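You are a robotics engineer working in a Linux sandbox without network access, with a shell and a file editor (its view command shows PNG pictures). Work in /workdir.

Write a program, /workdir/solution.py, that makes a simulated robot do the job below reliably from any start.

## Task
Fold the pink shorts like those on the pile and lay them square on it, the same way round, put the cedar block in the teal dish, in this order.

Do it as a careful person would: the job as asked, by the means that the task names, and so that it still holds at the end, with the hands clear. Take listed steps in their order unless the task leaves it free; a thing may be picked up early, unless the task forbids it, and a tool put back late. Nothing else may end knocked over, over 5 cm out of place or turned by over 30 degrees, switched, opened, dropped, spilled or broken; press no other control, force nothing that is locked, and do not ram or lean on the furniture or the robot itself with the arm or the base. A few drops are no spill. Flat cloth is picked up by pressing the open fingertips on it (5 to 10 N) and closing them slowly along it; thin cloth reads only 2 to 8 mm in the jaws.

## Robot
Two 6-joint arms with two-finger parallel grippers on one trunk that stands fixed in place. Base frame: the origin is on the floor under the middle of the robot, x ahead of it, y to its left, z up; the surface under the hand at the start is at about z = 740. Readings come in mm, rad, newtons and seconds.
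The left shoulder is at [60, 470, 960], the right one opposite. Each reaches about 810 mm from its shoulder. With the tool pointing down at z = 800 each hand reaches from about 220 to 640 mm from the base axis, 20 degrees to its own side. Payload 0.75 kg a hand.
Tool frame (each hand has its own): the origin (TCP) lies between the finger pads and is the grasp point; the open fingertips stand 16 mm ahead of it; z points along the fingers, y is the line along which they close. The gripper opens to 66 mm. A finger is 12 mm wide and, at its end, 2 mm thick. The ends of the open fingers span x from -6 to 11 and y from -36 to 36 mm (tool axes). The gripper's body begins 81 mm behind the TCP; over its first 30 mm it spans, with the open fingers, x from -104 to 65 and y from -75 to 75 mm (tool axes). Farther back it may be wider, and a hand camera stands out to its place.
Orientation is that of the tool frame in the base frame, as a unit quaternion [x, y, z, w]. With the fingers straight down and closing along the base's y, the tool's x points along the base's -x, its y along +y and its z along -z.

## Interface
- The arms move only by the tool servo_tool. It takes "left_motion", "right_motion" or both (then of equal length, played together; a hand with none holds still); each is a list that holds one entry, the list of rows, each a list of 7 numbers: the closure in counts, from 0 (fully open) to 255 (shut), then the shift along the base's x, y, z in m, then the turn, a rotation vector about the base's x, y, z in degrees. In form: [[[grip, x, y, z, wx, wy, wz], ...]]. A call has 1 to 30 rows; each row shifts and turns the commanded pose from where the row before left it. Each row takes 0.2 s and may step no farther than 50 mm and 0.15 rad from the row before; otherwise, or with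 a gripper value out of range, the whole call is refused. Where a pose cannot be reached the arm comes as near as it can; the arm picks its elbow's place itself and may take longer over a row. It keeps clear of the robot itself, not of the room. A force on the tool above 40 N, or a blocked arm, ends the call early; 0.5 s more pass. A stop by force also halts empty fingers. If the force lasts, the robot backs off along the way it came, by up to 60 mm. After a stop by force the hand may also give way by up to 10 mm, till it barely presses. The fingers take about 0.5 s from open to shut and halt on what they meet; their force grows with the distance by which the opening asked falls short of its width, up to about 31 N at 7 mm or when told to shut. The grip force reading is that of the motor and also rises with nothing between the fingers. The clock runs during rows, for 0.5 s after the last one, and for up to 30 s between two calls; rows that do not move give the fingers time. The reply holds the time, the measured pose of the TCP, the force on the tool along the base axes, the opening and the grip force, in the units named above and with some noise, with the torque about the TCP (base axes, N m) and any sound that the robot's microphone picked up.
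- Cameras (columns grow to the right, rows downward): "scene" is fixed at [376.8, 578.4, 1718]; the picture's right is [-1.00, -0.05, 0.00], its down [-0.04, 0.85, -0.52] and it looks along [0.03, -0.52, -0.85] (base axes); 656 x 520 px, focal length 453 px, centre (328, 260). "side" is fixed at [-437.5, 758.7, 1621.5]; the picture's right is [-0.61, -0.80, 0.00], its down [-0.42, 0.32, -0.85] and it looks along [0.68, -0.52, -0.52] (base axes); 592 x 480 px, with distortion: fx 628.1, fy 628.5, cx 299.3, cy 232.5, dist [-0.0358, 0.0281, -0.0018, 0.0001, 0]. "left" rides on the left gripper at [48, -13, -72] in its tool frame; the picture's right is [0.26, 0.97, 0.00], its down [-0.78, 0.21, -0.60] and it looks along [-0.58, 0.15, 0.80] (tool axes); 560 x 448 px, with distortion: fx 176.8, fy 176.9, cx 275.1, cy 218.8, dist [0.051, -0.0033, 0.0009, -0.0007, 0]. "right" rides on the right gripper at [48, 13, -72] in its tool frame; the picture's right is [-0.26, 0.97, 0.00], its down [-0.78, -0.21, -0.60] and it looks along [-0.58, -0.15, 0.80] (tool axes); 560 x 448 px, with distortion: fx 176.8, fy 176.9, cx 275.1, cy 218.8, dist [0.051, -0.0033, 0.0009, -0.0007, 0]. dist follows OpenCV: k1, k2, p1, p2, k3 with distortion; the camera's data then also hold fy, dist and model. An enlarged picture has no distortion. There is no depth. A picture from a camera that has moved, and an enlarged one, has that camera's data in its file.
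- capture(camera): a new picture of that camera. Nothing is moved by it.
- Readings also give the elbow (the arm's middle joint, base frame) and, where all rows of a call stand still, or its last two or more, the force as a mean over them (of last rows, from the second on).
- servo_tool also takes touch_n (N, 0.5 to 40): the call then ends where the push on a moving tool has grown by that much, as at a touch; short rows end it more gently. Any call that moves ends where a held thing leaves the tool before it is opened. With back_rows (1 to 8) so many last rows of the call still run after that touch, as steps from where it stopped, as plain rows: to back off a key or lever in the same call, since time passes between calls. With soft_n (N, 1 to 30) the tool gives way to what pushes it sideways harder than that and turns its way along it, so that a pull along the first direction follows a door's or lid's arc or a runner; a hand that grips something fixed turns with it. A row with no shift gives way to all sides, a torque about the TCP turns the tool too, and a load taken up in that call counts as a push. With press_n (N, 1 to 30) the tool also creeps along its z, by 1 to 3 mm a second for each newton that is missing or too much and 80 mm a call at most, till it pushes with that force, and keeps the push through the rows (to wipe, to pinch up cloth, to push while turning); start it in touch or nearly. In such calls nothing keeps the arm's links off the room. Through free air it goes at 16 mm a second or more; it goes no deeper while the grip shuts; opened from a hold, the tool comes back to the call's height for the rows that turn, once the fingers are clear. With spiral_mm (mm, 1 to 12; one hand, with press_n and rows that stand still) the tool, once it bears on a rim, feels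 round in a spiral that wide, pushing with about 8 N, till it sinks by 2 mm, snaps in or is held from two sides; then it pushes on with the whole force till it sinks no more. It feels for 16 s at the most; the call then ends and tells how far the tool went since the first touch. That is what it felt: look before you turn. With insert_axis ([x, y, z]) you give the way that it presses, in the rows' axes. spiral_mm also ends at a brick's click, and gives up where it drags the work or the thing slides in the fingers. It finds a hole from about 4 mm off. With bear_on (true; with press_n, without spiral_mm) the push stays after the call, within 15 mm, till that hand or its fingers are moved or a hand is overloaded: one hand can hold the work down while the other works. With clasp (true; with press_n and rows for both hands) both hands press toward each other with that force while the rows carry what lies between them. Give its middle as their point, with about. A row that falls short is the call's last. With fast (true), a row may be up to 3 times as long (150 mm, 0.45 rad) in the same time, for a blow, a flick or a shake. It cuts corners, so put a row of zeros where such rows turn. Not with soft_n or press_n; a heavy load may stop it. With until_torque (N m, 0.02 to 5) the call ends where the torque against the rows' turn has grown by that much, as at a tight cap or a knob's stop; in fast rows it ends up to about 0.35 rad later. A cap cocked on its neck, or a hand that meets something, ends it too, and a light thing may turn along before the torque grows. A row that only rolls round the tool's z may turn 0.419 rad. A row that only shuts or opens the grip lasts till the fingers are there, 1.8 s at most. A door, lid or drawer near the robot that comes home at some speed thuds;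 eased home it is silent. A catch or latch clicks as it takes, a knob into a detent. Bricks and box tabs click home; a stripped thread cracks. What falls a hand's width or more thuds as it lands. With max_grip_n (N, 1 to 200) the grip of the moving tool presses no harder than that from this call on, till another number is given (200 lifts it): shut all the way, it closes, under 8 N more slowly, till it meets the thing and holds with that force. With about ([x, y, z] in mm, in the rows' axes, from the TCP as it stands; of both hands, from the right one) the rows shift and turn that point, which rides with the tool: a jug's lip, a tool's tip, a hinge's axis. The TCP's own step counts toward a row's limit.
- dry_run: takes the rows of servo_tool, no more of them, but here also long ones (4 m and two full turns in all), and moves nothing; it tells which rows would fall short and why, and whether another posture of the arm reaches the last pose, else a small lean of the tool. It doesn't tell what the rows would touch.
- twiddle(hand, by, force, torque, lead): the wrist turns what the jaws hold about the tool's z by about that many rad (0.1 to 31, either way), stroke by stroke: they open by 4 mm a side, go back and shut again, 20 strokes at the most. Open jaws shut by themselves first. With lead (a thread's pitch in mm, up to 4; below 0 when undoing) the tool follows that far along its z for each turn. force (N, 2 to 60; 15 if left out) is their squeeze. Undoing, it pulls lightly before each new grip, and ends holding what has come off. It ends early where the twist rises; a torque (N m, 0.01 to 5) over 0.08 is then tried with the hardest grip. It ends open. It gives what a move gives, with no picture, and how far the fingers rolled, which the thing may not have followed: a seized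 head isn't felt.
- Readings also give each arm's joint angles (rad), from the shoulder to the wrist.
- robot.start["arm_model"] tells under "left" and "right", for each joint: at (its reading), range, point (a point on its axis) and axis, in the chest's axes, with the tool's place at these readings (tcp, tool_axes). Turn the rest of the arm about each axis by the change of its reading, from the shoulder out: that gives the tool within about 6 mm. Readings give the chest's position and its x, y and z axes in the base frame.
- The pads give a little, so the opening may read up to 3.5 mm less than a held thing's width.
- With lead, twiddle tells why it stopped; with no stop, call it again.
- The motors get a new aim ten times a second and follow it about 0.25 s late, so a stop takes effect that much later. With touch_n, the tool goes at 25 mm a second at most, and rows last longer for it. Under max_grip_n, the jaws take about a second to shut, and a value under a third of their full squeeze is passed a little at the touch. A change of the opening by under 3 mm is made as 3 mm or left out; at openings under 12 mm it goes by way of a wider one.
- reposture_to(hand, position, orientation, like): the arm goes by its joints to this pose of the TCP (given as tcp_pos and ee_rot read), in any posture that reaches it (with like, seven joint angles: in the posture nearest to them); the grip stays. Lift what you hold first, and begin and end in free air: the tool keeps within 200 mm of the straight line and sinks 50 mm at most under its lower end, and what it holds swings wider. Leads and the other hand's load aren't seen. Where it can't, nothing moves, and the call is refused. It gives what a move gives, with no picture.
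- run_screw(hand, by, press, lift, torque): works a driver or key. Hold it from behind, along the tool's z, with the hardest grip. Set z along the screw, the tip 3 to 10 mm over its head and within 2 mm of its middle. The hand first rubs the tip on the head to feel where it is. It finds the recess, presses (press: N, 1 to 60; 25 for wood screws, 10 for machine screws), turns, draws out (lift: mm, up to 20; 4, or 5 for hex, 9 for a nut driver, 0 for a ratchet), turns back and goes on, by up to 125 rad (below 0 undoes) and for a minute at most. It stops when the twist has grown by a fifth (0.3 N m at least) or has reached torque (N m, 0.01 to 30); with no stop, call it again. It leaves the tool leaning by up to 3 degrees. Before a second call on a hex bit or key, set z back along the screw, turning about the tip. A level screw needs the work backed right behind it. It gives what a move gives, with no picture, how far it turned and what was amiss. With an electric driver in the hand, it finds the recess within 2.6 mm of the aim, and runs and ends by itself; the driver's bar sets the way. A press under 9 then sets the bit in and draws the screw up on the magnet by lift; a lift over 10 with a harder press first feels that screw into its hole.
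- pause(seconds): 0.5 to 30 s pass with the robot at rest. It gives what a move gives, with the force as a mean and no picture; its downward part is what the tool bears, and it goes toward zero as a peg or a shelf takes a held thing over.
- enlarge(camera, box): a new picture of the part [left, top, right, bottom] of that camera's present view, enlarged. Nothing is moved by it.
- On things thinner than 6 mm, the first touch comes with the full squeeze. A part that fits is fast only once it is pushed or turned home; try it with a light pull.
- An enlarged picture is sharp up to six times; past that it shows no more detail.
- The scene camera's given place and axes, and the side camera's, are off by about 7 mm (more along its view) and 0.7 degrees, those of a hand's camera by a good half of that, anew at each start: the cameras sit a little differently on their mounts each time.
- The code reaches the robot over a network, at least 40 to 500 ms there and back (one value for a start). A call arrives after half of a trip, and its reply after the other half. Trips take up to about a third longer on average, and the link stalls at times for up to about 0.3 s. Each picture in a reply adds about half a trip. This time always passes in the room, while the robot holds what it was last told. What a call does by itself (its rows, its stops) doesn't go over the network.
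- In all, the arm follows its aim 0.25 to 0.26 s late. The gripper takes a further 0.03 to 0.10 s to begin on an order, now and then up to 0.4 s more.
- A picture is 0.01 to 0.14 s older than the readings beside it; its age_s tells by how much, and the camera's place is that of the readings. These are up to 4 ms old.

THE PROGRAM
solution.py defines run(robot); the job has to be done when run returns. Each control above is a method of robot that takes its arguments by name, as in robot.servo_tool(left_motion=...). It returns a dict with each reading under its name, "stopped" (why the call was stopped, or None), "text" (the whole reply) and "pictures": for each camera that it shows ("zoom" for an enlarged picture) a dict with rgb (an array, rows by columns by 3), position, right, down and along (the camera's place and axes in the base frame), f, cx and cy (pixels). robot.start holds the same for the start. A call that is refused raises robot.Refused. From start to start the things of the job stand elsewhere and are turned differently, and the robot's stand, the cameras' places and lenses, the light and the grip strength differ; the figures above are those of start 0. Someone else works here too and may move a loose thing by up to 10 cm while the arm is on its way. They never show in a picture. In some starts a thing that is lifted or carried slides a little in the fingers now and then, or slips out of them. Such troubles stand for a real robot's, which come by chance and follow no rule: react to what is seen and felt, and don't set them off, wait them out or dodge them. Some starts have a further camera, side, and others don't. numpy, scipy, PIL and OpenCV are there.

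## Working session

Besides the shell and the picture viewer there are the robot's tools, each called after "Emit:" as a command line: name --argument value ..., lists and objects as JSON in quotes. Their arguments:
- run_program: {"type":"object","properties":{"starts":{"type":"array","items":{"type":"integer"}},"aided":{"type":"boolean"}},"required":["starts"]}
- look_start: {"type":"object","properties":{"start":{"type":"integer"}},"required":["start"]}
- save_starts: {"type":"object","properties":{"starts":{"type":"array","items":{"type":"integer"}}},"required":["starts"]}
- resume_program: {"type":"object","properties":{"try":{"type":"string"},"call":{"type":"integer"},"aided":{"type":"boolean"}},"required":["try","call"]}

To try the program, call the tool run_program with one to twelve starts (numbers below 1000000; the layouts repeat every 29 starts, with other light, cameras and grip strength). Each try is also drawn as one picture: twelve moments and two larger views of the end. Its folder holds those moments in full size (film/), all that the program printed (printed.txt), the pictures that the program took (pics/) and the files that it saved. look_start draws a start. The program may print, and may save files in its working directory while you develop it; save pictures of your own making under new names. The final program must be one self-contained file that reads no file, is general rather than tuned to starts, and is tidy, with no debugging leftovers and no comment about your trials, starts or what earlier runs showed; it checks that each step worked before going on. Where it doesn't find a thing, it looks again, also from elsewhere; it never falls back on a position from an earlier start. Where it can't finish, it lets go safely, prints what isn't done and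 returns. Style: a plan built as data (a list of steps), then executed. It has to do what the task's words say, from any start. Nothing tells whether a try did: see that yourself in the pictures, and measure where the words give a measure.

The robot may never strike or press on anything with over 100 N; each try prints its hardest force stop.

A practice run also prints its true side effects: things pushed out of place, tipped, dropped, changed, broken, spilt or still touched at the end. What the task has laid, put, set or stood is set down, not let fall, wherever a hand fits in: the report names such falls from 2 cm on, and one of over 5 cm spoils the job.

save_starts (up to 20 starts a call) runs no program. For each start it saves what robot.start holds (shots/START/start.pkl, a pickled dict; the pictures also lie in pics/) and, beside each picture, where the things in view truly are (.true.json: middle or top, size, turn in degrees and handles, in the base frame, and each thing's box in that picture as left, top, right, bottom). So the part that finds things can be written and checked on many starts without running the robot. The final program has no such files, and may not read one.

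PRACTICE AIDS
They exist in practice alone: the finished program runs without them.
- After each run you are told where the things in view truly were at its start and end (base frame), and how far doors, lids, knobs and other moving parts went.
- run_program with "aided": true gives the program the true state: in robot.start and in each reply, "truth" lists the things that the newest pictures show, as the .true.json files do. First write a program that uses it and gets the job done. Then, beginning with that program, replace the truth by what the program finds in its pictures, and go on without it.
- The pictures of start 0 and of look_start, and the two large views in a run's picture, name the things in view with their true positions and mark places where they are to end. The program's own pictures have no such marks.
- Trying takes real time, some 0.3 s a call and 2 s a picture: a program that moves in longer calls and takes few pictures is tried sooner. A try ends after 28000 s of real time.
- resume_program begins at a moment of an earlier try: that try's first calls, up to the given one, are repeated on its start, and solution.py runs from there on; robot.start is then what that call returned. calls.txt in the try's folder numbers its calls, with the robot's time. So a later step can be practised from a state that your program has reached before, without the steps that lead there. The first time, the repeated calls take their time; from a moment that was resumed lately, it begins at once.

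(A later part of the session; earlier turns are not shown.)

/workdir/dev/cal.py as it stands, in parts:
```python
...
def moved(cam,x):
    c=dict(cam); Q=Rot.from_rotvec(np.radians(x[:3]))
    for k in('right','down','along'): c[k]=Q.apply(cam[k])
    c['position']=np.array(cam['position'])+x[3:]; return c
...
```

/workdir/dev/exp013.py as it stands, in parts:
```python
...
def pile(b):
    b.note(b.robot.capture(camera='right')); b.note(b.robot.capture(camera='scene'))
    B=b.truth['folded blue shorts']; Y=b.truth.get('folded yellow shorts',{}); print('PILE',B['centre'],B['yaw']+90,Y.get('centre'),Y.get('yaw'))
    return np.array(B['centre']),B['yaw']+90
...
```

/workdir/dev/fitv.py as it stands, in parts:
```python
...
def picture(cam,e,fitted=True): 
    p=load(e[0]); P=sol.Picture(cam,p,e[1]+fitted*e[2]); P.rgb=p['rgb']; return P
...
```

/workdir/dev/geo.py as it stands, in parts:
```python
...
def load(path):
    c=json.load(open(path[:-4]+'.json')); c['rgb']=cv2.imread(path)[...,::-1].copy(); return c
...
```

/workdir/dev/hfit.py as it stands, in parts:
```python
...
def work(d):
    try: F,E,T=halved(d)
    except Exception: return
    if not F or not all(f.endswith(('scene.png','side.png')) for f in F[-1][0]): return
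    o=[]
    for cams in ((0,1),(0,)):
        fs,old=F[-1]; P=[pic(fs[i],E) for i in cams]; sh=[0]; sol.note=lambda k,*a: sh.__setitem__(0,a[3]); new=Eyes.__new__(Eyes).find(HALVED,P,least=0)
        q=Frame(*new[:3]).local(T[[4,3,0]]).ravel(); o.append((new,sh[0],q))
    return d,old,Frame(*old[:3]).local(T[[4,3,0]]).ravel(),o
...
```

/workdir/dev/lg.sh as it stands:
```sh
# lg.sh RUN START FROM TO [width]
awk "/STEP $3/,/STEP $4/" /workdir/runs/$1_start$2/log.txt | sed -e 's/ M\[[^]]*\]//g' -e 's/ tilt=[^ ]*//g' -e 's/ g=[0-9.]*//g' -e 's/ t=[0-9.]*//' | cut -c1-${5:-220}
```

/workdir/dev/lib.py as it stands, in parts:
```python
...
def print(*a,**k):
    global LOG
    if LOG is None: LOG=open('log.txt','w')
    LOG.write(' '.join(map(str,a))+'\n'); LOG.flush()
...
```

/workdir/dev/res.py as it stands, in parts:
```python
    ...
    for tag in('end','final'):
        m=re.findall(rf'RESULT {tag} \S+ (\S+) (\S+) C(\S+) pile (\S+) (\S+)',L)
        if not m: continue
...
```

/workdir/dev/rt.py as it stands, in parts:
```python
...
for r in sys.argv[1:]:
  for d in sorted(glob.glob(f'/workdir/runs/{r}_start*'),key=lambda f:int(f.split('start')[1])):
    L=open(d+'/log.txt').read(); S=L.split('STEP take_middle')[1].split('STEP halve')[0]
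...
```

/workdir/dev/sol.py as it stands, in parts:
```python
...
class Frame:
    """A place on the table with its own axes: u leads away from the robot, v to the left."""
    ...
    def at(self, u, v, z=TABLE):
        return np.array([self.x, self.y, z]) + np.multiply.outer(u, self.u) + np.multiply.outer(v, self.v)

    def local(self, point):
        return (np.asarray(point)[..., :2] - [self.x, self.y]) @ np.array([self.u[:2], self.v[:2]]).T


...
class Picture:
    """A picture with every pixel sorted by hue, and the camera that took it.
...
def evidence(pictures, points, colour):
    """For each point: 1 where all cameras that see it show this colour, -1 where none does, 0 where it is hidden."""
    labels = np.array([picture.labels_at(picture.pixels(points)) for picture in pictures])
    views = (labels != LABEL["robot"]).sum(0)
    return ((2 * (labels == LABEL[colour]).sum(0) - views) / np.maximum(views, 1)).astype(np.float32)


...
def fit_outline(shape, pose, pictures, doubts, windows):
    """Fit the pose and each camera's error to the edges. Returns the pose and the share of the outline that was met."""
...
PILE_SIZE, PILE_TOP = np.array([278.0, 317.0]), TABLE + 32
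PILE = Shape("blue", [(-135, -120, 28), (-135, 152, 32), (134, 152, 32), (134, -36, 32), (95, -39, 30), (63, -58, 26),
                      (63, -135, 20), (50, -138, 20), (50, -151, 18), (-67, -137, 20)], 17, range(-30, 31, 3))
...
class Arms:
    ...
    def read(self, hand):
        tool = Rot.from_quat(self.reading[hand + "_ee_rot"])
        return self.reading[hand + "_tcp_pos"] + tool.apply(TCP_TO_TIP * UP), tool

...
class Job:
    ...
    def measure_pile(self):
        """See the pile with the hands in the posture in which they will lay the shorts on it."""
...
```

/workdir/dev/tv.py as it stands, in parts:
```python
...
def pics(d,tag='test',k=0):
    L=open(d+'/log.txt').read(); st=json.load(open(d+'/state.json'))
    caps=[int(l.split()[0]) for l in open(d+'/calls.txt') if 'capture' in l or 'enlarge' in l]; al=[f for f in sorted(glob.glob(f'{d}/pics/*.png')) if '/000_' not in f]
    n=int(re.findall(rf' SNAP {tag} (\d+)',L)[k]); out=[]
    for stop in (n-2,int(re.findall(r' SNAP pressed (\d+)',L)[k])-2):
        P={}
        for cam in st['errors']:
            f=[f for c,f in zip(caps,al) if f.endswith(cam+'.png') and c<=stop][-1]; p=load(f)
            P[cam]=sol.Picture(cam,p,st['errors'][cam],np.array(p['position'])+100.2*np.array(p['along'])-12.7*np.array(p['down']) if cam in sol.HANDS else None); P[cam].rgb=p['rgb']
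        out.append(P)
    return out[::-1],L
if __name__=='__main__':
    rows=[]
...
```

View /workdir/dev/v.png

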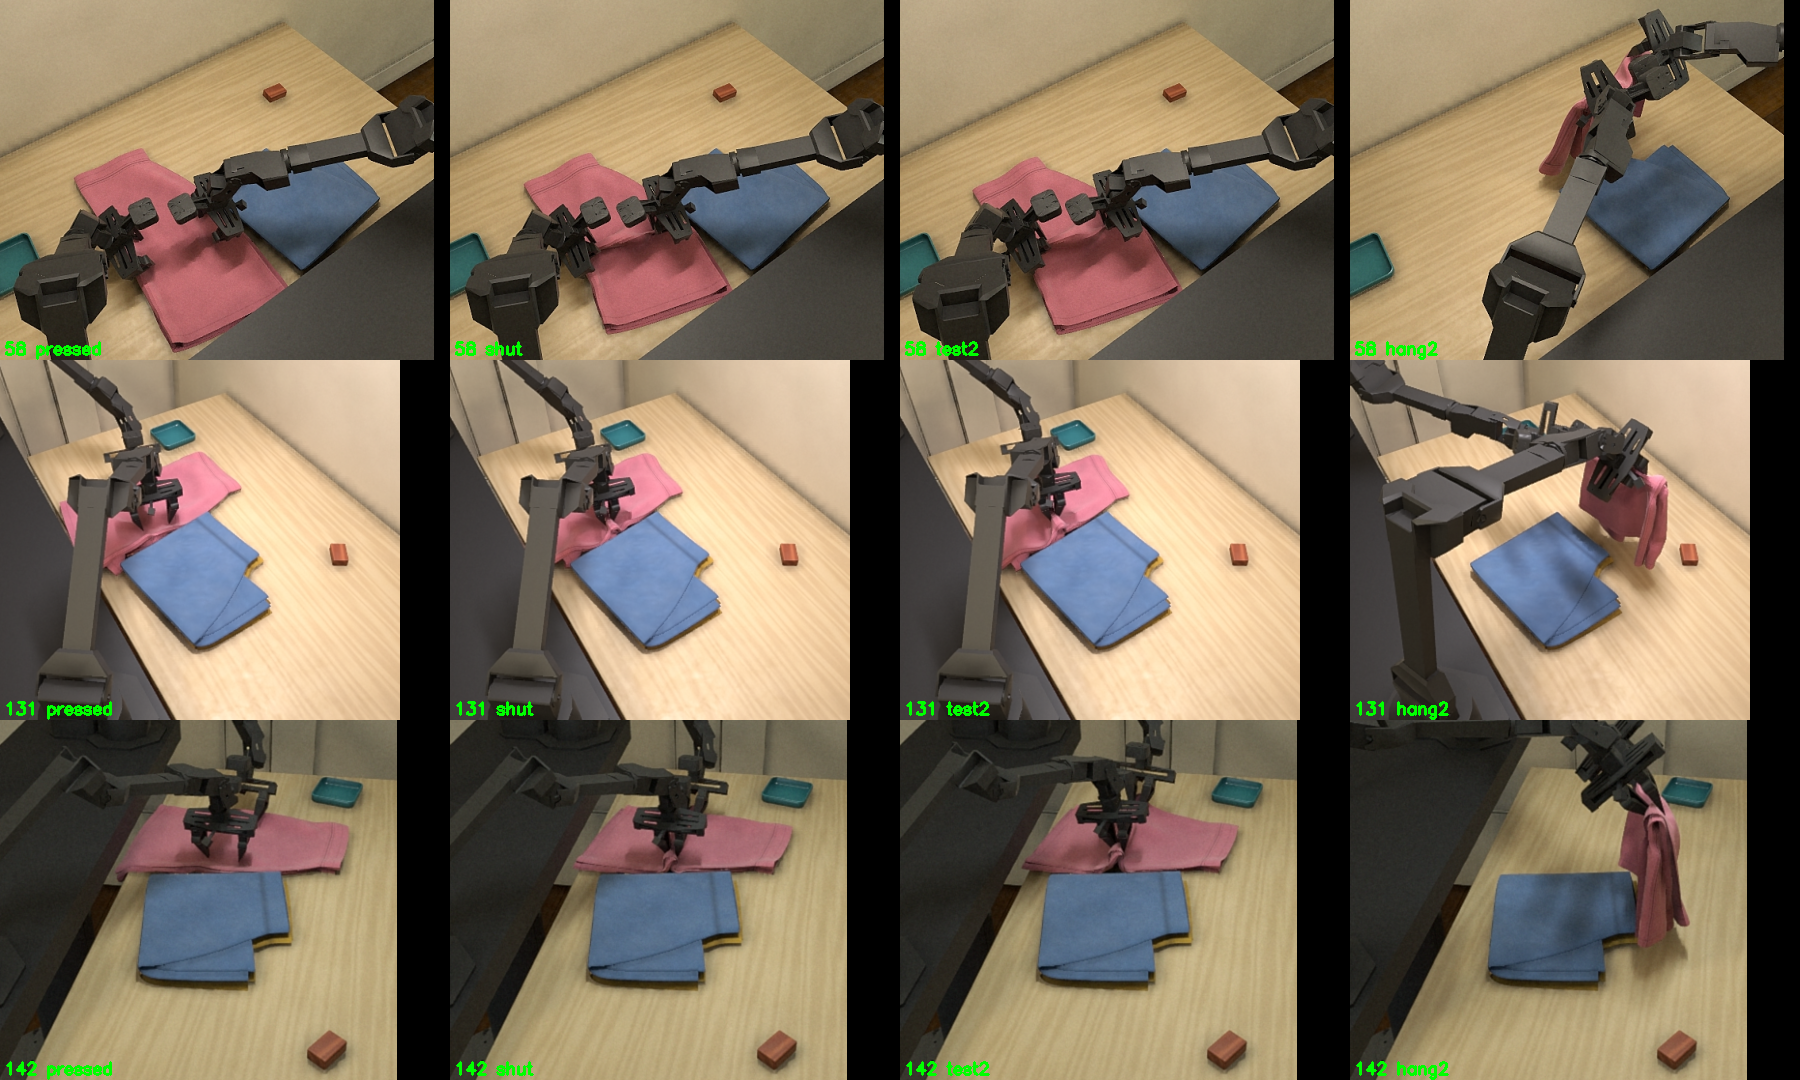

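```bash
cd /workdir; python3 -c "
import json; s=json.load(open('runs/037_start131/state.json'))
for k,v in s['truth'].items(): print(k,v)
print(s['pile'])
"; ls runs/037_start131; for r in 030 031 032 033 034 035 036; do echo $r $(ls -d runs/${r}_* 2>/dev/null| wc -l) $(grep -l 'SNAP laid2' runs/${r}_*/log.txt 2>/dev/null | wc -l); done; cat dev/geo.py | head -30
```

```text
pink shorts {'name': 'pink shorts', 'centre': [388.0, -554.0, 782.0], 'corners': [[521.0, -403.0, 784.0], [272.0, -428.0, 783.0], [293.0, -702.0, 775.0], [464.0, -737.0, 763.0]], 'top_z': 818.0, 'own_corners': [[462.0, -720.0, 753.0], [472.0, -729.0, 772.0], [534.0, -580.0, 774.0], [527.0, -594.0, 801.0]], 'lies_open': 0.31, 'neck': [521.0, -403.0, 784.0]}
cedar block {'name': 'cedar block', 'centre': [621.0, 296.0, 755.0], 'size': [55.0, 36.0, 22.0], 'yaw': -18.0, 'tilt': 0, 'foot_top_z': [744.0, 766.0]}
teal dish {'name': 'teal dish', 'top': [616.0, 297.0, 744.0], 'size': [110.0, 110.0, 22.0], 'yaw': -87.0, 'centre': [616.0, 297.0, 751.0], 'tilt': 0, 'foot_top_z': [740.0, 762.0]}
folded blue shorts {'name': 'folded blue shorts', 'centre': [391.0, -560.0, 764.0], 'size': [317.0, 278.0, 16.0], 'yaw': -86.0, 'tilt': 0, 'foot_top_z': [756.0, 772.0]}
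folded yellow shorts {'name': 'folded yellow shorts', 'centre': [400.0, -559.0, 748.0], 'size': [317.0, 278.0, 16.0], 'yaw': -89.0, 'tilt': 0, 'foot_top_z': [740.0, 756.0]}
[391.42021171004984, -568.1884042042691, 3.939114478000136]
calls.txt
film
film.png
log.txt
pics
printed.txt
solution.py
state.json
030 1 0
031 1 0
032 12 11
033 12 10
034 12 0
035 3 0
036 12 0
import numpy as np, cv2, pickle, json, glob
def project(cam, P):
    P=np.asarray(P,float); d=P-np.asarray(cam['position'])
    x=d@np.asarray(cam['right']); y=d@np.asarray(cam['down']); z=d@np.asarray(cam['along'])
    z=np.where(z<1,np.nan,z)
    x=x/z; y=y/z
    if 'dist' in cam:
        k1,k2,p1,p2,k3=cam['dist']; r2=x*x+y*y
        r2=np.where(r2>5,np.nan,r2)
        g=1+k1*r2+k2*r2**2+k3*r2**3
        x,y=x*g+2*p1*x*y+p2*(r2+2*x*x), y*g+p1*(r2+2*y*y)+2*p2*x*y
    return np.stack([cam['f']*x+cam['cx'], cam.get('fy',cam['f'])*y+cam['cy']],-1)
def top(cam, z=742, x=(100,900), y=(-800,600), s=1.5):
    xs=np.arange(x[1],x[0],-s); ys=np.arange(y[1],y[0],-s)
    X,Y=np.meshgrid(xs,ys,indexing='ij')
    uv=np.nan_to_num(project(cam,np.stack([X,Y,np.full_like(X,z)],-1)),nan=-10).astype(np.float32)
    return cv2.remap(cam['rgb'],uv[...,0],uv[...,1],cv2.INTER_LINEAR)
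def grid(im,x=(100,900), y=(-800,600), s=1.5, step=100):
    im=im.copy()
    for X in range(int(np.floor(x[0]/step))*step+step,x[1],step):
        r=int((x[1]-X)/s); im[r]=im[r]*0.6+100; cv2.putText(im,str(X),(0,r),0,0.4,(255,255,0),1)
    for Y in range(int(np.floor(y[0]/step))*step+step,y[1],step):
        c=int((y[1]-Y)/s); im[:,c]=im[:,c]*0.6+100; cv2.putText(im,str(Y),(c,12),0,0.4,(255,255,0),1)
    return im
def load(path):
    c=json.load(open(path[:-4]+'.json')); c['rgb']=cv2.imread(path)[...,::-1].copy(); return c
def truth(i):
    th={}
    for f in glob.glob(f'/workdir/shots/{i}/pics/*.true.json'):
        for t in json.load(open(f))['things']: th.setdefault(t['name'],{}).update(t)
```

```bash
cd /workdir; cat > dev/po.py <<'E'
"""offline check of the overhang estimator on the laid2 pictures"""
import sys,glob,cv2,json,re,numpy as np
sys.path.insert(0,'/workdir/dev')
from geo import *
import sol
from sol import *
def scene(d,tag,k=-1):
    L=open(d+'/log.txt').read(); st=json.load(open(d+'/state.json'))
    caps=[int(l.split()[0]) for l in open(d+'/calls.txt') if 'capture' in l or 'enlarge' in l]; al=[f for f in sorted(glob.glob(f'{d}/pics/*.png')) if '/000_' not in f]
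    n=int(re.findall(rf' SNAP {tag} (\d+)',L)[k]); f=[f for c,f in zip(caps,al) if f.endswith('scene.png') and c<=n][-1]; p=load(f)
    P=sol.Picture('scene',p,st['errors']['scene']); P.rgb=p['rgb']; return P,L
# side (deg), from, to along it, height when seen from inside, height when seen from outside
BANDS=[(90,-70,10,20,4),(90,30,135,20,4),(0,60,150,18,12),(0,-40,50,22,14),(-90,-70,90,9,2)]
def band(picture,pile,side,a,b,top,foot):
    frame=Frame(pile.x,pile.y,pile.yaw+side); half=PILE_SIZE[abs(side)//90]/2
    along=np.arange(a,b+1,3.0)*(-1 if side==90 else 1); outs=np.arange(half-60,half+80)
    z=PILE_TOP+np.interp(frame.local(picture.place)[0]-half,[-60,60],[top,foot])
    seen=evidence([picture],frame.at(*np.meshgrid(outs,along),z),'pink')
    ends=seen.cumsum(1).argmax(1); i=np.argsort(ends)[-2]
    clear=np.array([(row[e+6:e+36]<0).any() for row,e in zip(seen,ends)])
    return pile.local(frame.at(outs[ends[i]],along[i])),outs[ends[i]]-half,clear.mean(),frame.local(picture.place)[0]-half
if __name__=='__main__':
    A=[]
    for d in sorted(sum([glob.glob(f'/workdir/runs/{r}_start*') for r in sys.argv[1:]],[])):
        if 'SNAP laid2' not in open(d+'/log.txt').read(): continue
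        P,L=scene(d,'laid2'); pile=Frame(*json.loads(re.findall(r'STEP measure_pile.*?FIND PILE (\S+)',L,re.S)[-1]))
        B=[band(P,pile,*b) for b in BANDS]; est=[max(B[2][1],B[3][1]),max(B[0][1],B[1][1]),B[4][1]]; T=[]
        for tag in('laid2','end'):
            m=re.findall(rf'RESULT {tag} \S+ (\S+) (\S+) C(\S+) pile (\S+) (\S+)',L)[-1]; Q=np.vstack([np.array(json.loads(m[0]))[:,:2],json.loads(m[2])])
            T+=[Q[:,0].max()-278,Q[:,1].max(),-Q[:,1].min()-317]
        A.append(est+T+[B[0][3]])
        print(d.split('/')[-1].replace('_start','/'),*[f'{b[1]:.0f}'+('' if b[2]>.6 else f'?{b[2]:.1f}') for b in B],'| est',np.round(est).astype(int),'laid',np.array(T[:3]),'end',np.array(T[3:]),'cam',round(B[0][3]),round(B[2][3]),'perr',re.findall(r'STEP measure_pile.*?FIND PILE \S+ (\S+)',L,re.S)[-1])
    A=np.array(A)
    for name,E in(('laid',A[:,:3]-A[:,3:6]),('end',A[:,:3]-A[:,6:9])):
        for s in(1,-1): k=A[:,9]*s>0; print(name,'cam',s,k.sum(),np.median(E[k],0).round(1),E[k].std(0).round(1))
E
python3 dev/po.py 032 033 037
```

```text
032/101 -8 -11 -4 -12 -5 | est [-4 -8 -5] laid [ -1 -11  -8] end [-1 -9 -4] cam -739 -345 perr err[-4.8,-0.7,0.6]
032/104 -13 -6 -2 -4 -6 | est [-2 -6 -6] laid [  6 -13  -3] end [  6 -14  -3] cam -822 -187 perr err[-3.6,-0.8,0.0]
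032/107 -3 5 -15 -10 38 | est [-10   5  38] laid [-14   5  35] end [-14   6  36] cam -697 146 perr err[-1.3,0.5,-0.3]
032/111 -1 -4 -2 -7 -6 | est [-2 -1 -6] laid [  0 -10  -8] end [-1 -7 -8] cam -852 -188 perr err[-2.9,-2.1,-0.5]
032/114 -10 -14 2 -1 -1 | est [  2 -10  -1] laid [ 13 -10   1] end [12 -7  2] cam -924 -18 perr err[-6.0,0.4,-0.9]
032/117 1 11 -12 -4 -4 | est [-4 11 -4] laid [  2   9 -14] end [ 1  9 -4] cam 570 -165 perr err[-3.8,0.2,-0.2]
032/21 -16?0.4 -15 -8 -7 -1 | est [ -7 -15  -1] laid [ -8  -4 -14] end [ -7  -3 -14] cam -831 -434 perr err[-1.7,4.5,1.4]
032/36 3 10 -15 -8 2 | est [-8 10  2] laid [-7 10 -8] end [-9 10 -9] cam -444 21 perr err[-2.7,2.9,-0.4]
032/83 -4 -4 -5 -8 2 | est [-5 -4  2] laid [ -2 -13   3] end [ -1 -13   4] cam 699 -63 perr err[-2.7,-8.1,0.2]
032/93 -14 -13 -6 -8 -2 | est [ -6 -13  -2] laid [-3 -7  5] end [-3 -5  5] cam -682 -316 perr err[-2.1,-5.1,0.8]
032/96 -16?0.0 -17 3 -3 4 | est [  3 -16   4] laid [  1 -11   1] end [ 4 -7  9] cam -410 -830 perr err[-2.3,2.2,0.1]
033/11 -10 -7 -4 -7 -6 | est [-4 -7 -6] laid [-1 -5 -3] end [-2 -4 -3] cam -415 -307 perr err[0.1,3.9,-0.4]
033/16 -9 -5 -3 -7 5 | est [-3 -5  5] laid [2 0 1] end [3 2 2] cam -917 -148 perr err[-2.6,-0.1,0.5]
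033/29 -11 8 -5 3 -20 | est [  3   8 -20] laid [  8  10 -19] end [  8  13 -19] cam -832 -331 perr err[-6.1,2.0,-0.4]
033/34 -6 -3 -2 -2 -2 | est [-2 -3 -2] laid [ 3  2 -2] end [ 3  5 -2] cam -789 -350 perr err[-7.2,0.3,1.3]
033/38 -1 0 -6 -7 5 | est [-6  0  5] laid [-6  1 -3] end [-6  1 -3] cam -584 -86 perr err[1.1,3.3,-0.4]
033/40 -8 -1 -8 -7 -2 | est [-7 -1 -2] laid [-8  1  0] end [-8  3  0] cam -489 -3 perr err[-3.6,2.5,-0.9]
033/42 -3 0 -5 -7 11 | est [-5  0 11] laid [-7  0 16] end [-7  1 16] cam -725 163 perr err[-4.0,-0.2,-0.4]
033/45 -3 -10 1 -6 2 | est [ 1 -3  2] laid [ 1 -1 -3] end [ 2  4 -3] cam -970 -301 perr err[-1.0,0.2,0.5]
033/62 -7 -7 -7 -10 -2?0.1 | est [-7 -7 -2] laid [ -5  -3 -13] end [ -5  -2 -13] cam -564 -146 perr err[-4.7,1.4,-0.8]
033/65 -6 20 -14 -7 -9 | est [-7 20 -9] laid [-4 15 -6] end [-5 16 -3] cam -853 -79 perr err[5.6,-0.2,-0.7]
037/100 -4 2 -10 -11 -60?0.0 | est [-10   2 -60] laid [-13  -1   8] end [-13   5   8] cam -546 -162 perr err[-0.5,0.6,-0.1]
037/106 21?0.5 22 -6 -6 0 | est [-6 22  0] laid [-1 18 -7] end [ 0 19 -7] cam 731 41 perr err[2.2,-8.0,-0.5]
037/108 -17 -7 -3 4 -15 | est [  4  -7 -15] laid [ 18  -8 -13] end [ 18  -7 -13] cam -818 -325 perr err[-11.5,1.0,1.0]
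037/131 -53?0.0 -10 2 -2 21 | est [  2 -10  21] laid [  2 -13  23] end [  2 -10  23] cam -685 -573 perr err[-0.8,-5.2,-0.2]
037/132 -6 -5 -4 -6 -10 | est [ -4  -5 -10] laid [ -3 -11  -8] end [-3 -9 -8] cam -633 -46 perr err[-2.5,-6.4,0.6]
037/136 -1 1 4 -5 32 | est [ 4  1 32] laid [  3 -23  17] end [  3 -11  17] cam 821 137 perr err[1.7,-6.1,-0.0]
037/142 2 -10 5 -3 -2 | est [ 5  2 -2] laid [ 25 -14 -16] end [ 28 -10 -15] cam -1160 -131 perr err[-1.0,-3.0,-1.4]
037/145 -10 1 -7 1 -7 | est [ 1  1 -7] laid [  3   4 -11] end [  4   4 -11] cam -642 -172 perr err[-5.5,4.0,-0.2]
037/58 1 28 -12 5 -17 | est [  5  28 -17] laid [  4  30 -21] end [  6  30 -20] cam 476 -417 perr err[-7.3,3.3,-0.7]
037/63 -60?0.0 -3 -2 -1 -3 | est [-1 -3 -3] laid [-5  0  3] end [-4 -1  3] cam -782 -624 perr err[-1.8,-0.8,0.7]
037/74 -5 -11 3 -5 20 | est [ 3 -5 20] laid [ 5 -7  9] end [ 7 -9  9] cam 588 -47 perr err[0.8,-0.9,-0.4]
037/78 -7 1 -8 -8 28 | est [-8  1 28] laid [-11  -3  25] end [-10  -2  25] cam -837 92 perr err[-0.3,1.5,0.5]
laid cam 1 6 [-2.5  3.   8.5] [2.7 8.5 5.2]
laid cam -1 27 [-2.  0.  0.] [ 5.4  5.3 14.3]
end cam 1 6 [-4.   3.5  5. ] [2.4 4.6 6. ]
end cam -1 27 [-1. -2. -1.] [ 5.6  5.4 14.3]
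```

```bash
cd /workdir; cat > dev/po2.py <<'E'
from po import *
A=[]
for d in sorted(sum([glob.glob(f'/workdir/runs/{r}_start*') for r in sys.argv[1:]],[])):
    if 'SNAP laid2' not in open(d+'/log.txt').read(): continue
    P,L=scene(d,'laid2'); old=json.loads(re.findall(r'STEP measure_pile.*?FIND PILE (\S+)',L,re.S)[-1]); H,_=scene(d,'hang2')
    pose,share=fit_outline(PILE,np.array(old),[H],[(0.01,0.1)],(20,12,7)); row=[]
    m=re.findall(rf'RESULT end \S+ (\S+) (\S+) C(\S+) pile (\S+) (\S+)',L)[-1]; Q=np.vstack([np.array(json.loads(m[0]))[:,:2],json.loads(m[2])]); T=np.array([Q[:,0].max()-278,Q[:,1].max(),-Q[:,1].min()-317])
    h=re.findall(rf'RESULT hang2 .* pile (\S+) (\S+)',L)[-1]; moved=np.subtract(json.loads(m[3]),json.loads(h[0]))
    for p in(old,pose):
        B=[band(P,Frame(*p),*b) for b in BANDS]; row+=list(np.array([max(B[2][1],B[3][1]),max(B[0][1],B[1][1]),B[4][1] if B[4][2]>.5 else np.nan])-T+[-moved[0],0,0])
    A.append(row); print(d.split('start')[1],(pose-old).round(1),round(share,2),np.round(row),moved,'perr',(pose[:2]-json.loads(h[0])).round())
A=np.array(A); print(np.nanmean(A,0).round(1),np.nanstd(A,0).round(1))
E
cd dev; python3 po2.py 032 033 037
```

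```text
101 [ 1.  -1.6 -0.7] 0.49 [-1.  1. -1. -4.  3. -3.] [-2  0] perr [-4. -2.]
104 [-1.7  0.8 -0.5] 0.51 [-3.  8. -3. -2.  8. -3.] [-5  1] perr [-5. -0.]
107 [ 2.4 -2.  -1.1] 0.37 [ 5. -1.  2.  2.  3. -1.] [-1  1] perr [ 1. -1.]
111 [ 2.1 -4.2 -0.9] 0.57 [ 1.  6.  2. -2.  8. -3.] [-2  0] perr [-1. -6.]
114 [-3.4 -2.4 -0.4] 0.45 [-6. -3. -3. -3. -2. -5.] [-4  0] perr [-9. -2.]
117 [-3.9 -0.4 -0.2] 0.44 [-4.  2.  0.  0.  1.  0.] [-1  0] perr [-8. -0.]
21 [ 2.6 -6.1 -2.3] 0.36 [  2. -12.  13.   1.  -3.   3.] [-2  0] perr [ 1. -2.]
36 [-0.   1.2 -0.1] 0.49 [ 2.  0. 11.  2. -1. 13.] [-1  0] perr [-3.  4.]
83 [-2.5  9.1  1. ] 0.29 [-3.  9. -2.  1.  0.  8.] [-1  1] perr [-5.  1.]
93 [-0.3 -0.1 -1.1] 0.14 [ 0. -8. -7. -1. -5. -7.] [-3  0] perr [-2. -5.]
96 [-6.1 -1.5 -0.3] 0.34 [ 2. -9. -5.  8. -9. -6.] [-3  0] perr [-8.  1.]
11 [ 0.9 -0.9 -0.4] 0.54 [ 0. -3. -3. -1. -1. -4.] [-2  0] perr [1. 3.]
16 [ 2.3 -4.3 -0.8] 0.62 [-3. -7.  3. -7.  0. -2.] [-3  0] perr [-0. -4.]
29 [-2.5 -5.1  0.2] 0.25 [-4. -5. -1. -2. -1. -6.] [-1  0] perr [-9. -3.]
34 [ 0.8 -4.6 -1.1] 0.18 [-3. -8.  0. -4. -2. -6.] [-2  0] perr [-6. -4.]
38 [ 0.8 -1.9 -0.9] 0.5 [ 1. -1.  8. -1.  3.  5.] [-1  1] perr [2. 1.]
40 [ 0.6 -1.8 -1. ] 0.3 [ 2. -4. -2.  1.  0. -5.] [-1  0] perr [-3.  1.]
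42 [ 0.7 -1.7 -1.1] 0.38 [ 3. -1. -5.  1.  3. -8.] [-1  0] perr [-3. -2.]
45 [ 2.2 -4.3 -1.1] 0.57 [ 0. -7.  5. -4. -3.  0.] [-1  0] perr [ 1. -4.]
62 [ 1.3 -6.6 -0.6] 0.47 [ 0. -5. nan -2.  2. nan] [-2  0] perr [-3. -5.]
65 [ 1.6 -3.6 -0.5] 0.61 [ -1.   4.  -6.  -2.   8. -10.] [-1  0] perr [ 7. -4.]
100 [ 2.1  0.2 -0.2] 0.14 [ 4. -3. nan  2. -3. nan] [-1  0] perr [2. 1.]
106 [ 1.1  2.7 -1. ] 0.36 [-1.  3.  7. -3.  0.  9.] [-5 -1] perr [ 3. -5.]
108 [-5.3 -1.2 -0.5] 0.49 [-11.   0.  -2.  -6.   2.  -2.] [-3  0] perr [-17.  -0.]
131 [-3.8 -1.9  0.4] 0.43 [ 2.  0. -2.  7.  0. -3.] [-2  0] perr [-5. -7.]
132 [ 0.1  1.6 -1.4] 0.53 [ 0.  4. -2. -3.  6. -2.] [-1  0] perr [-2. -5.]
136 [ 1.5  9.  -0.8] 0.55 [ 3. 12. 15. -2.  4. 23.] [-2  0] perr [3. 3.]
142 [ 0.7 -4.5 -0.1] 0.64 [-3. 12. 13. -2. 17.  9.] [-20  -2] perr [-0. -7.]
145 [ 0.4 -2.  -0.6] 0.5 [-1. -3.  4. -1. -1.  1.] [-2  0] perr [-5.  2.]
58 [-3.5 -1.1  1.6] 0.29 [-1. -2.  3.  2. -4.  3.] [ 0 -1] perr [-11.   2.]
63 [-2.5 -4.9  0.3] 0.16 [  5.  -2.  -6.   9.   3. -10.] [-2  0] perr [-4. -6.]
74 [ 4.1  0.5 -0.6] 0.38 [-2.  4. 11. -7.  5. 11.] [-2  0] perr [ 5. -0.]
78 [ 4.9  2.5 -1.2] 0.39 [ 4.  3.  3. -1.  3.  3.] [-2  0] perr [5. 4.]
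[-0.3 -0.5  1.6 -0.7  1.3  0.1] [3.3 5.8 6.  3.6 4.7 7.3]
```

```bash
cd /workdir; cat > dev/po3.py <<'E'
from po import *
EDGES = [(90, -10, 70, 20, 3), (90, -135, -30, 20, 3), (0, 60, 150, 18, 12), (0, -40, 50, 22, 14), (-90, -70, 90, 14, 2)]
def offset(P,pile,hands):
    scene=[P]; rows=[(-1,0,v,-93-u-6+4) for u,v in hands]
    for side,first,last,*heights in EDGES:
        frame, half = Frame(pile.x, pile.y, pile.yaw + side), PILE_SIZE[abs(side) // 90] / 2
        z = PILE_TOP + np.interp(frame.local(scene[0].place)[0] - half, (-60, 60), heights)
        outs, along = np.arange(-60, 80), np.arange(first, last, 3)
        seen = evidence(scene, frame.at(*np.meshgrid(half + outs, along), z), "pink")
        ends = seen.cumsum(1).argmax(1); strip = np.argsort(ends)[-2]
        clear = np.mean([(row[end + 6:end + 36] < 0).any() for row, end in zip(seen, ends)])
        if clear > 0.6 or outs[ends[strip]] > 0:
            rows.append(np.array((np.cos(np.radians(side)), np.sin(np.radians(side)), -along[strip], outs[ends[strip]]+4))*(1.4 if side<0 else 1))
    rows=np.array(rows); return np.linalg.lstsq(rows[:,:3],rows[:,3],rcond=None)[0],rows
A=[]
for d in sorted(sum([glob.glob(f'/workdir/runs/{r}_start*') for r in sys.argv[1:]],[])):
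    if 'SNAP laid2' not in open(d+'/log.txt').read(): continue
    P,L=scene(d,'laid2'); pile=Frame(*json.loads(re.findall(r'STEP measure_pile.*?FIND PILE (\S+)',L,re.S)[-1]))
    l=re.findall(r'l(\[\S+\]) e.* r(\[\S+\]) e.*\n(?: n:.*\n)+ SNAP laid2',L)[-1]; hands=pile.local(np.array([json.loads(x) for x in l]))
    o,rows=offset(P,pile,hands)
    m=re.findall(rf'RESULT end \S+ (\S+) (\S+) C(\S+) pile (\S+) (\S+)',L)[-1]; Q=np.vstack([np.array(json.loads(m[0]))[:,:2],json.loads(m[2])])-[139,-158.5]
    f=lambda Q:np.r_[Q.max(0),-Q.min(0)]-[139,158.5,139,158.5]
    Q2=Q-o[:2]-o[2]*np.c_[-Q[:,1],Q[:,0]]; A.append(np.r_[f(Q),f(Q2)])
    w=np.abs(o[:2]).max()+100*abs(o[2])
    print(d.split('start')[1],f'o {o[0]:.0f} {o[1]:.0f} {np.degrees(o[2]):.1f} w {w:.0f}',rows[:,3].round()-4,f(Q).round(),'->',f(Q2).round())
A=np.array(A); print(A.mean(0).round(1),A.std(0).round(1))
E
cd dev; python3 po3.py 032 033 037 | sed 's/\. / /g; s/  */ /g'
```

```text
101 o -2 -3 0.5 w 4 [ -1 -5 -9 -11 -4 -12 -5.] [ -1 -9 -13 -4.] -> [ 2 -7 -16 -6.]
104 o -3 -2 1.4 w 5 [ 11 -3 -13 -6 -2 -5 -7.] [ 6 -14 -6 -3.] -> [12 -9 -6 -4.]
107 o -3 -18 0.1 w 18 [ -9 -2 -3 5 -15 -10 55.] [-14 6 6 36.] -> [-11 24 3 18.]
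111 o 2 1 0.3 w 2 [-6 -9 -5 -4 -2 -7 -7.] [ -1 -7 -11 -8.] -> [-2 -8 -9 -7.]
114 o -6 -5 -2.5 w 10 [ 12 5 -10 -15 2 -1 0.] [12 -7 10 2.] -> [12 -6 -2 -4.]
117 o 1 5 2.1 w 9 [-11 -5 0 10 -12 -4 -11.] [ 1 9 -15 -4.] -> [ -0 -1 -10 4.]
21 o 3 -7 1.5 w 10 [-11 -11 -15 -8 -7 0.] [ -7 -3 -23 -14.] -> [-10 2 -17 -19.]
36 o -2 2 1.7 w 5 [-12 1 3 10 -15 -8 4.] [-9 10 5 -9.] -> [-8 5 7 -6.]
83 o 1 -1 0.7 w 2 [-8 -8 -5 -5 -5 -8 -4.] [ -1 -13 -14 4.] -> [ -1 -14 -11 4.]
93 o -4 -6 -0.1 w 6 [ 0 0 -13 -13 -6 -8 -1.] [-3 -5 10 5.] -> [ 0 0 6 -1.]
96 o 2 -8 -1.2 w 10 [ -5 -6 -17 3 -3 7.] [ 4 -7 -15 9.] -> [ -1 -1 -15 -1.]
11 o 0 -1 -0.1 w 1 [-10 -3 -10 -7 -4 -7 -7.] [ -2 -4 -11 -3.] -> [ -3 -3 -11 -4.]
16 o -5 -6 0.4 w 7 [10 0 -9 -5 -3 -7 9.] [ 3 2 -10 2.] -> [ 9 9 -14 -4.]
29 o 2 5 3.6 w 11 [ -5 -1 -11 8 -5 3 -26.] [ 8 13 -6 -19.] -> [ 4 0 -12 -9.]
34 o -1 -1 -0.5 w 2 [-2 2 -6 -3 -2 -2 -1.] [ 3 5 -8 -2.] -> [ 5 7 -8 -3.]
38 o 2 -2 -0.6 w 3 [-14 -8 -1 0 -6 -7 9.] [ -6 1 -16 -3.] -> [ -8 5 -15 -6.]
40 o 2 -2 0.7 w 3 [-15 -7 -8 -1 -8 -7 -1.] [-8 3 -7 0.] -> [-8 6 -4 -1.]
42 o 0 -6 0.3 w 7 [-7 -6 -2 0 -5 -7 17.] [-7 1 -6 16.] -> [-7 6 -5 10.]
45 o -1 -3 -1.2 w 5 [ 2 -8 -2 -10 1 -6 4.] [ 2 4 -18 -3.] -> [ -1 5 -21 -8.]
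62 o -1 -3 -0.3 w 4 [-11 -3 -7 -7 -7 -10.] [ -5 -2 -5 -13.] -> [ -5 2 -7 -17.]
65 o -0 5 3.1 w 11 [-12 -2 -7 20 -14 -7 -11.] [ -5 16 -11 -3.] -> [-6 4 -5 5.]
100 o -0 3 0.8 w 4 [-11 -7 -4 2 -10 -11.] [-13 5 2 8.] -> [-11 4 3 11.]
106 o -2 14 -1.2 w 16 [-4 -3 20 20 -6 -6 -8.] [ 0 19 -8 -7.] -> [ 2 8 -12 6.]
108 o -0 -0 2.5 w 4 [ 8 -2 -17 -7 -3 4 -19.] [ 18 -7 -15 -13.] -> [ 17 -13 -14 -11.]
131 o 2 -18 -0.2 w 19 [ -2 -6 -10 2 -2 31.] [ 2 -10 -30 23.] -> [ 0 9 -28 4.]
132 o -2 2 0.4 w 3 [ 2 -2 -6 -5 -4 -6 -12.] [-3 -9 -9 -8.] -> [ 0 -10 -10 -6.]
136 o -0 -9 -3.4 w 15 [-8 -3 -2 0 4 -5 34.] [ 3 -11 -3 17.] -> [ -5 -4 -10 4.]
142 o 1 -2 -1.3 w 4 [ -3 -3 -6 -10 5 -3 -1.] [ 28 -10 -23 -15.] -> [ 25 -10 -24 -20.]
145 o 1 -2 2.5 w 6 [ -5 -4 -10 1 -7 1 -8.] [ 4 4 -9 -11.] -> [ 2 0 -12 -10.]
58 o -3 17 0.9 w 18 [ -7 11 1 27 -12 5 -28.] [ 6 30 -6 -20.] -> [ 9 12 -10 -2.]
63 o 1 0 -0.3 w 1 [-3 -3 -3 -2 -1 -3.] [ -4 -1 -13 3.] -> [ -5 -0 -12 3.]
74 o -3 -11 -3.0 w 16 [ 1 -4 -5 -11 3 -7 24.] [ 7 -9 6 9.] -> [ 2 4 -2 -5.]
78 o 0 -15 -0.6 w 16 [-13 -6 -6 1 -8 -8 41.] [-10 -2 -4 25.] -> [-10 14 -5 10.]
[ 0.2 -0.1 -8.4 -0.1 -0 1.2 -9.4 -2.3] [ 8.4 9.8 9.1 12.6 8.1 8.1 7.7 8.3]
```

```bash
cd /workdir; bash dev/lg.sh 037 136 fetch_pile see_cross_line 150; bash dev/lg.sh 037 136 return_pile deliver_block 150;  bash dev/lg.sh 037 100 return_pile deliver_block 150; grep -h "RESULT final\|RESULT end" runs/037_start1{36,00}/log.txt; grep -m1 "FIND PILE" runs/037_start100/log.txt
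```

```text
STEP fetch_pile W=550
 SNAP halved 50 [[192,-59,756],[217,-61,741],[619,121,742],[669,33,752]] [671,225,755] 767.0
51 see_pile:701 r[348,-459,1084] e[-2,1,4] F[-6,-1,-6] w=66.1 a[0.1,-0.5,-0.0] 
 FIND PILE [316.1,-457.7,-1.4] err[0.1,-0.7,-1.4] 0.7 0.44 r[0.4,-0.3,0.2,0.9,1.1,-0.1]off[1,0,0]
 goal [380.6,-238.3,6.4]
 n: shove [ 316.1 -457.7   -1.4] way [ 32.2 109.7   3.9] u -33;
54 push:722 r[280,-637,754] e[1,-1,9] F[1,-1,4] w=0.0 a[1.4,0.7,0.2] 
55 push:727 r[277,-625,753] e[-2,1,3] F[6,-6,-6] w=0.0 a[2.1,1.3,0.1] 
56 push:727 r[293,-570,752] e[-1,-3,5] F[5,-6,-2] w=0.0 a[1.3,1.1,0.0] 
57 push:727 r[307,-535,753] e[0,-4,5] F[3,-4,-4] w=0.0 a[1.4,0.8,-0.5] 
58 push:727 r[318,-498,754] e[-4,-2,6] F[-5,-4,6] w=0.0 a[1.4,1.1,-0.2] 
59 push:729 r[321,-533,897] e[-3,3,-1] F[2,0,-5] w=0.0 a[1.8,1.6,0.4] 
60 see_pile:701 r[338,-350,1084] e[-1,-2,4] F[-7,-5,-6] w=66.1 a[0.2,-0.6,0.4] 
 FIND PILE [342.8,-348.4,2.8] err[0.8,-5.4,-1.2] 0.84 0.93 r[1.1,-1.5,-0.5,2.3,1.8,-1.1]off[2,0,-1]
 n: shove [ 342.8 -348.4    2.8] way [ 37.8 110.2   3.6] u -54;
63 push:722 r[296,-528,755] e[-1,0,10] F[1,0,5] w=0.0 a[1.1,0.6,0.0] 
64 push:727 r[295,-517,755] e[-2,0,5] F[6,-3,-8] w=0.0 a[1.2,0.8,0.2] 
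65 push:727 r[307,-461,756] e[-4,-2,6] F[-4,-3,0] w=0.0 a[1.1,1.4,-0.0] 
66 push:727 r[325,-425,759] e[-2,-2,8] F[-8,-3,4] w=0.0 a[0.9,0.8,-0.1] 
67 push:727 r[342,-388,759] e[-1,-1,5] F[-6,-2,2] w=0.0 a[0.9,0.7,0.0] 
68 push:729 r[345,-425,904] e[-3,2,1] F[1,1,-6] w=0.0 a[1.1,1.7,0.5] 
69 see_pile:701 r[371,-241,1082] e[0,-2,2] F[-8,-6,-6] w=65.7 a[-0.1,-0.3,0.3] 
 FIND PILE [368.8,-234.4,8.2] err[1.8,-1.4,-0.8] 0.87 0.94 r[0.5,-0.9,-0.1,1.4,0.8,-1.4]off[1,-1,-1]
STEP see_cross_line W=592
STEP return_pile W=1060
 n: shove [ 368.7 -239.1    9. ] way [ -21.3 -109.3   -5.2] u 68;
118 push:722 r[406,-31,760] e[1,2,8] F[0,1,3] w=0.0 a[0.6,-0.3,0.3] 
119 push:727 r[409,-40,760] e[2,2,5] F[-10,-18,3] w=0.0 a[0.2,-0.5,0.1] 
120 push:727 r[402,-101,748] e[-6,2,-8] F[10,15,-8] w=0.0 a[-0.6,0.7,0.8] 
121 push:727 r[402,-138,751] e[-4,3,-4] F[9,14,-7] w=0.0 a[-0.2,1.0,0.6] 
122 push:727 r[400,-173,752] e[-4,6,1] F[9,12,-5] w=0.0 a[0.2,0.7,1.1] 
123 push:729 r[404,-141,895] e[2,-2,-6] F[3,2,-5] w=0.0 a[-0.7,0.8,0.3] 
124 see_pile:701 r[345,-341,1086] e[7,7,6] F[7,4,3] w=66.1 a[-1.5,-0.3,0.5] 
 FIND PACKET [349.2,-359.0,3.5] err[3.2,-13.0,0.5] 0.89 0.93 r[0.7,-0.8,0.5,1.3,0.8,-1.7]off[1,-1,-1]
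 n: shove [ 349.2 -359.     3.5] way [-23.1 -98.8  -4.9] u 59;
127 push:722 r[398,-153,762] e[2,4,10] F[1,2,3] w=0.0 a[1.0,-0.3,0.0] 
128 push:727 r[394,-167,754] e[-2,1,-4] F[10,10,-6] w=0.0 a[-0.3,0.7,-0.1] 
129 push:727 r[392,-218,754] e[-3,7,1] F[7,11,-2] w=0.0 a[0.3,0.1,0.9] 
130 push:727 r[391,-250,753] e[-1,10,5] F[7,10,-1] w=0.0 a[0.4,0.1,1.0] 
131 push:727 r[389,-284,753] e[0,10,5] F[7,10,-2] w=0.0 a[0.4,-0.2,0.7] 
132 push:729 r[393,-254,895] e[3,0,-3] F[1,1,-6] w=0.0 a[-0.6,0.5,-0.2] 
133 see_pile:701 r[321,-454,1084] e[5,4,4] F[2,1,-5] w=65.9 a[-1.2,0.6,0.2] 
 FIND PACKET [319.9,-471.1,-4.8] err[-1.1,-21.1,0.2] 0.78 0.88 r[1.1,-2.0,0.4,4.3,1.6,-1.5]off[4,0,-1]
STEP deliver_block W=1207
STEP return_pile W=1024
 n: shove [ 361.5 -218.4    4.9] way [ -22.8 -117.2   -2.4] u 49;
116 push:722 r[393,-20,751] e[0,-3,-1] F[-9,-16,3] w=0.0 a[0.0,0.2,-0.2] 
117 push:727 r[392,-27,746] e[-2,-1,-3] F[-10,-17,3] w=0.0 a[0.1,0.6,0.0] 
118 push:727 r[380,-84,742] e[-11,5,-7] F[9,17,0] w=0.0 a[-0.2,0.9,0.9] 
119 push:727 r[378,-129,742] e[-8,0,-9] F[10,14,-2] w=0.0 a[-0.4,1.5,0.4] 
120 push:727 r[372,-167,745] e[-9,2,-8] F[8,13,-6] w=0.0 a[-0.1,1.5,0.5] 
121 push:729 r[377,-132,889] e[-2,-3,-14] F[1,1,-6] w=0.0 a[-1.0,1.6,-0.2] 
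122 see_pile:701 r[329,-333,1080] e[1,2,0] F[6,3,0] w=66.0 a[-0.6,0.3,0.6] 
 FIND PACKET [349.7,-334.0,3.7] err[-1.3,1.0,-0.3] 0.91 0.84 r[-0.2,-0.5,0.0,0.7,-0.6,-1.4]off[3,3,0]
 n: shove [ 349.7 -334.     3.7] way [ -33.8 -118.9   -3.7] u 62;
125 push:722 r[396,-133,754] e[-3,0,2] F[1,0,4] w=0.0 a[0.4,0.5,-0.3] 
126 push:727 r[395,-144,744] e[-4,-2,-5] F[6,6,-2] w=0.0 a[-0.2,1.1,-0.3] 
127 push:727 r[384,-206,742] e[-9,1,-8] F[9,11,-1] w=0.0 a[0.0,1.4,0.7] 
128 push:727 r[377,-244,745] e[-8,3,-7] F[7,10,-6] w=0.0 a[0.4,1.5,0.5] 
129 push:727 r[371,-286,748] e[-6,2,-5] F[8,8,-5] w=0.0 a[0.5,1.3,0.5] 
130 push:729 r[374,-252,895] e[-3,-4,-8] F[1,1,-5] w=0.0 a[-0.5,1.7,-0.4] 
131 see_pile:701 r[307,-452,1075] e[1,1,-5] F[2,0,-5] w=66.0 a[-0.1,0.5,0.4] 
 FIND PACKET [333.9,-439.7,-1.7] err[-3.1,10.3,-0.7] 0.89 0.83 r[-0.0,-0.9,-0.2,1.9,0.4,-1.3]off[4,4,0]
 n: back 18;
134 push:722 r[524,-435,747] e[-1,-2,2] F[1,0,4] w=0.0 a[0.1,-0.5,0.3] 
135 push:727 r[516,-436,742] e[1,-2,-2] F[17,1,1] w=0.0 a[0.2,-1.0,0.1] 
136 push:727 r[486,-435,743] e[0,-3,-4] F[16,-1,-2] w=0.0 a[0.1,-0.5,0.2] 
137 push:727 r[477,-436,743] e[-3,-4,-6] F[15,0,-4] w=0.0 a[0.0,-0.2,0.2] 
138 push:727 r[470,-435,743] e[-4,-3,-8] F[15,0,-7] w=0.0 a[0.0,0.3,0.2] 
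139 push:729 r[511,-434,887] e[-4,-1,-13] F[3,-1,-6] w=0.0 a[-0.1,1.3,0.2] 
140 see_pile:701 r[311,-440,1076] e[5,-1,-4] F[6,0,5] w=66.0 a[0.3,-0.2,0.2] 
 FIND PACKET [305.1,-439.8,-0.9] err[-7.9,10.2,-0.9] 0.86 0.71 r[0.1,-0.4,0.0,-0.0,-0.0,-0.6]off[2,4,0]
STEP deliver_block W=1206
 RESULT end HR,HL,WL,WR,S [[206,-330,-15],[203,-334,6],[263,-192,0],[259,-229,14],[279,-37,15]] 33.0 C[[281,-22],[51,-11],[3,-275],[210,-333]] pile [365,-233] 9.0
 RESULT final HR,HL,WL,WR,S [[201,-330,-23],[200,-339,-1],[261,-197,1],[258,-234,15],[277,-42,16]] 34.0 C[[49,-16],[4,-283],[205,-336],[279,-28]] pile [321,-450] -5.0
 RESULT end HR,HL,WL,WR,S [[187,-325,-5],[202,-311,16],[256,-182,1],[264,-196,20],[265,-1,18]] 33.0 C[[265,-1],[40,5],[-2,-267],[187,-325]] pile [361,-219] 5.0
 RESULT final HR,HL,WL,WR,S [[186,-326,-5],[202,-312,16],[256,-182,1],[264,-196,20],[264,0,17]] 32.0 C[[40,6],[1,-268],[186,-326],[264,0]] pile [313,-450] 0.0
 FIND PILE [305.9,-452.9,0.1] err[-7.1,16.1,0.1] 0.72 0.64 r[0.1,-0.6,0.0,-0.0,0.0,0.2]off[2,4,1]
```

```bash
cd /workdir; cat > dev/pz.py <<'E'
import sys,glob,re,json,numpy as np
for step,end in(('fetch_pile','see_cross_line'),('return_pile','deliver_block')):
    A=[]
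    for d in sorted(sum([glob.glob(f'/workdir/runs/{r}_start*') for r in sys.argv[1:]],[])):
        L=open(d+'/log.txt').read(); m=re.search(f'STEP {step}(.*?)STEP {end}',L,re.S)
        if not m: continue
        for b in m[1].split('n: shove')[1:]:
            r=re.findall(r'push:\d+ t=\S+ r(\[\S+\]) e(\[\S+\])',b.split('see_pile')[0])
            if len(r)==6: A.append([[json.loads(x)[2] for x in q] for q in r[:5]])
    A=np.array(A); print(step,len(A))
    for k,n in enumerate('ze'):
        for p in(0,10,50,90,100): print(n,p,np.percentile(A[:,:,k],p,axis=0).round())
E
python3 dev/pz.py 032 033 037; for d in runs/037_*; do python3 - $d <<'E'
import sys,json,re
d=sys.argv[1]; t=json.load(open(d+'/state.json'))['truth']; b,y=t['folded blue shorts'],t['folded yellow shorts']; L=open(d+'/log.txt').read()
print(d[-8:],'blue',b['centre'][:2],b['yaw']+90,'yellow-blue',[y['centre'][i]-b['centre'][i] for i in(0,1)],y['yaw']-b['yaw'],'home',re.search(r'FIND PILE (\S+) (\S+)',L).groups(),'minx',min(c[0] for c in t['pink shorts']['corners']))
E
done
```

```text
fetch_pile 42
z 0 [748. 742. 742. 743. 744.]
z 10 [749. 746. 744. 745. 745.]
z 50 [752. 749. 747. 746. 747.]
z 90 [754. 752. 752. 753. 753.]
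z 100 [756. 755. 756. 759. 759.]
e 0 [ 3. -3. -5. -4. -4.]
e 10 [ 4.  1. -2. -3. -2.]
e 50 [7. 3. 2. 2. 2.]
e 90 [9. 4. 5. 6. 6.]
e 100 [11.  5.  6.  8.  7.]
return_pile 39
z 0 [748. 741. 739. 740. 741.]
z 10 [751. 743. 740. 741. 746.]
z 50 [755. 747. 743. 746. 748.]
z 90 [761. 754. 751. 751. 752.]
z 100 [762. 760. 755. 754. 755.]
e 0 [ -4. -10. -11. -13. -14.]
e 10 [ -1.  -7. -10. -10.  -9.]
e 50 [ 3. -4. -7. -6. -4.]
e 90 [9. 1. 0. 2. 4.]
e 100 [10.  5.  3.  5.  5.]
start100 blue [313.0, -450.0] 0.0 yellow-blue [7.0, 0.0] -3.0 home ('[305.9,-452.9,0.1]', 'err[-7.1,16.1,0.1]') minx 175.0
start106 blue [395.0, -521.0] 7.0 yellow-blue [9.0, 16.0] -3.0 home ('[399.0,-540.7,7.4]', 'err[8.0,4.3,0.4]') minx 275.0
start108 blue [339.0, -459.0] 7.0 yellow-blue [10.0, 2.0] -3.0 home ('[330.2,-456.9,10.8]', 'err[-11.8,0.1,0.8]') minx 200.0
start131 blue [391.0, -560.0] 4.0 yellow-blue [9.0, 1.0] -3.0 home ('[395.1,-554.4,4.4]', 'err[-2.9,-5.4,-0.6]') minx 272.0
start132 blue [399.0, -450.0] -6.0 yellow-blue [7.0, 2.0] -2.0 home ('[384.5,-447.9,-2.4]', 'err[-1.5,-2.9,-0.4]') minx 257.0
start136 blue [321.0, -450.0] -5.0 yellow-blue [6.0, 11.0] -3.0 home ('[316.1,-457.7,-1.4]', 'err[0.1,-0.7,-1.4]') minx 176.0
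start142 blue [396.0, -482.0] 1.0 yellow-blue [27.0, 4.0] -3.0 home ('[412.0,-489.1,0.0]', 'err[-1.0,-3.1,-1.0]') minx 281.0
start145 blue [332.0, -411.0] -5.0 yellow-blue [9.0, 0.0] -3.0 home ('[307.6,-410.5,-1.2]', 'err[-3.4,4.5,-0.2]') minx 203.0
_start58 blue [317.0, -406.0] -2.0 yellow-blue [8.0, 7.0] -1.0 home ('[302.1,-411.2,-1.1]', 'err[-8.9,3.8,-0.1]') minx 186.0
_start63 blue [333.0, -405.0] -4.0 yellow-blue [8.0, 1.0] -2.0 home ('[306.5,-414.6,0.2]', 'err[-3.5,2.4,-0.8]') minx 208.0
_start74 blue [387.0, -440.0] -2.0 yellow-blue [12.0, 9.0] -2.0 home ('[387.9,-448.4,-3.1]', 'err[1.9,-3.4,-1.1]') minx 236.0
_start78 blue [348.0, -457.0] -4.0 yellow-blue [7.0, 0.0] -3.0 home ('[317.1,-452.7,0.2]', 'err[1.1,4.3,0.2]') minx 203.0
```

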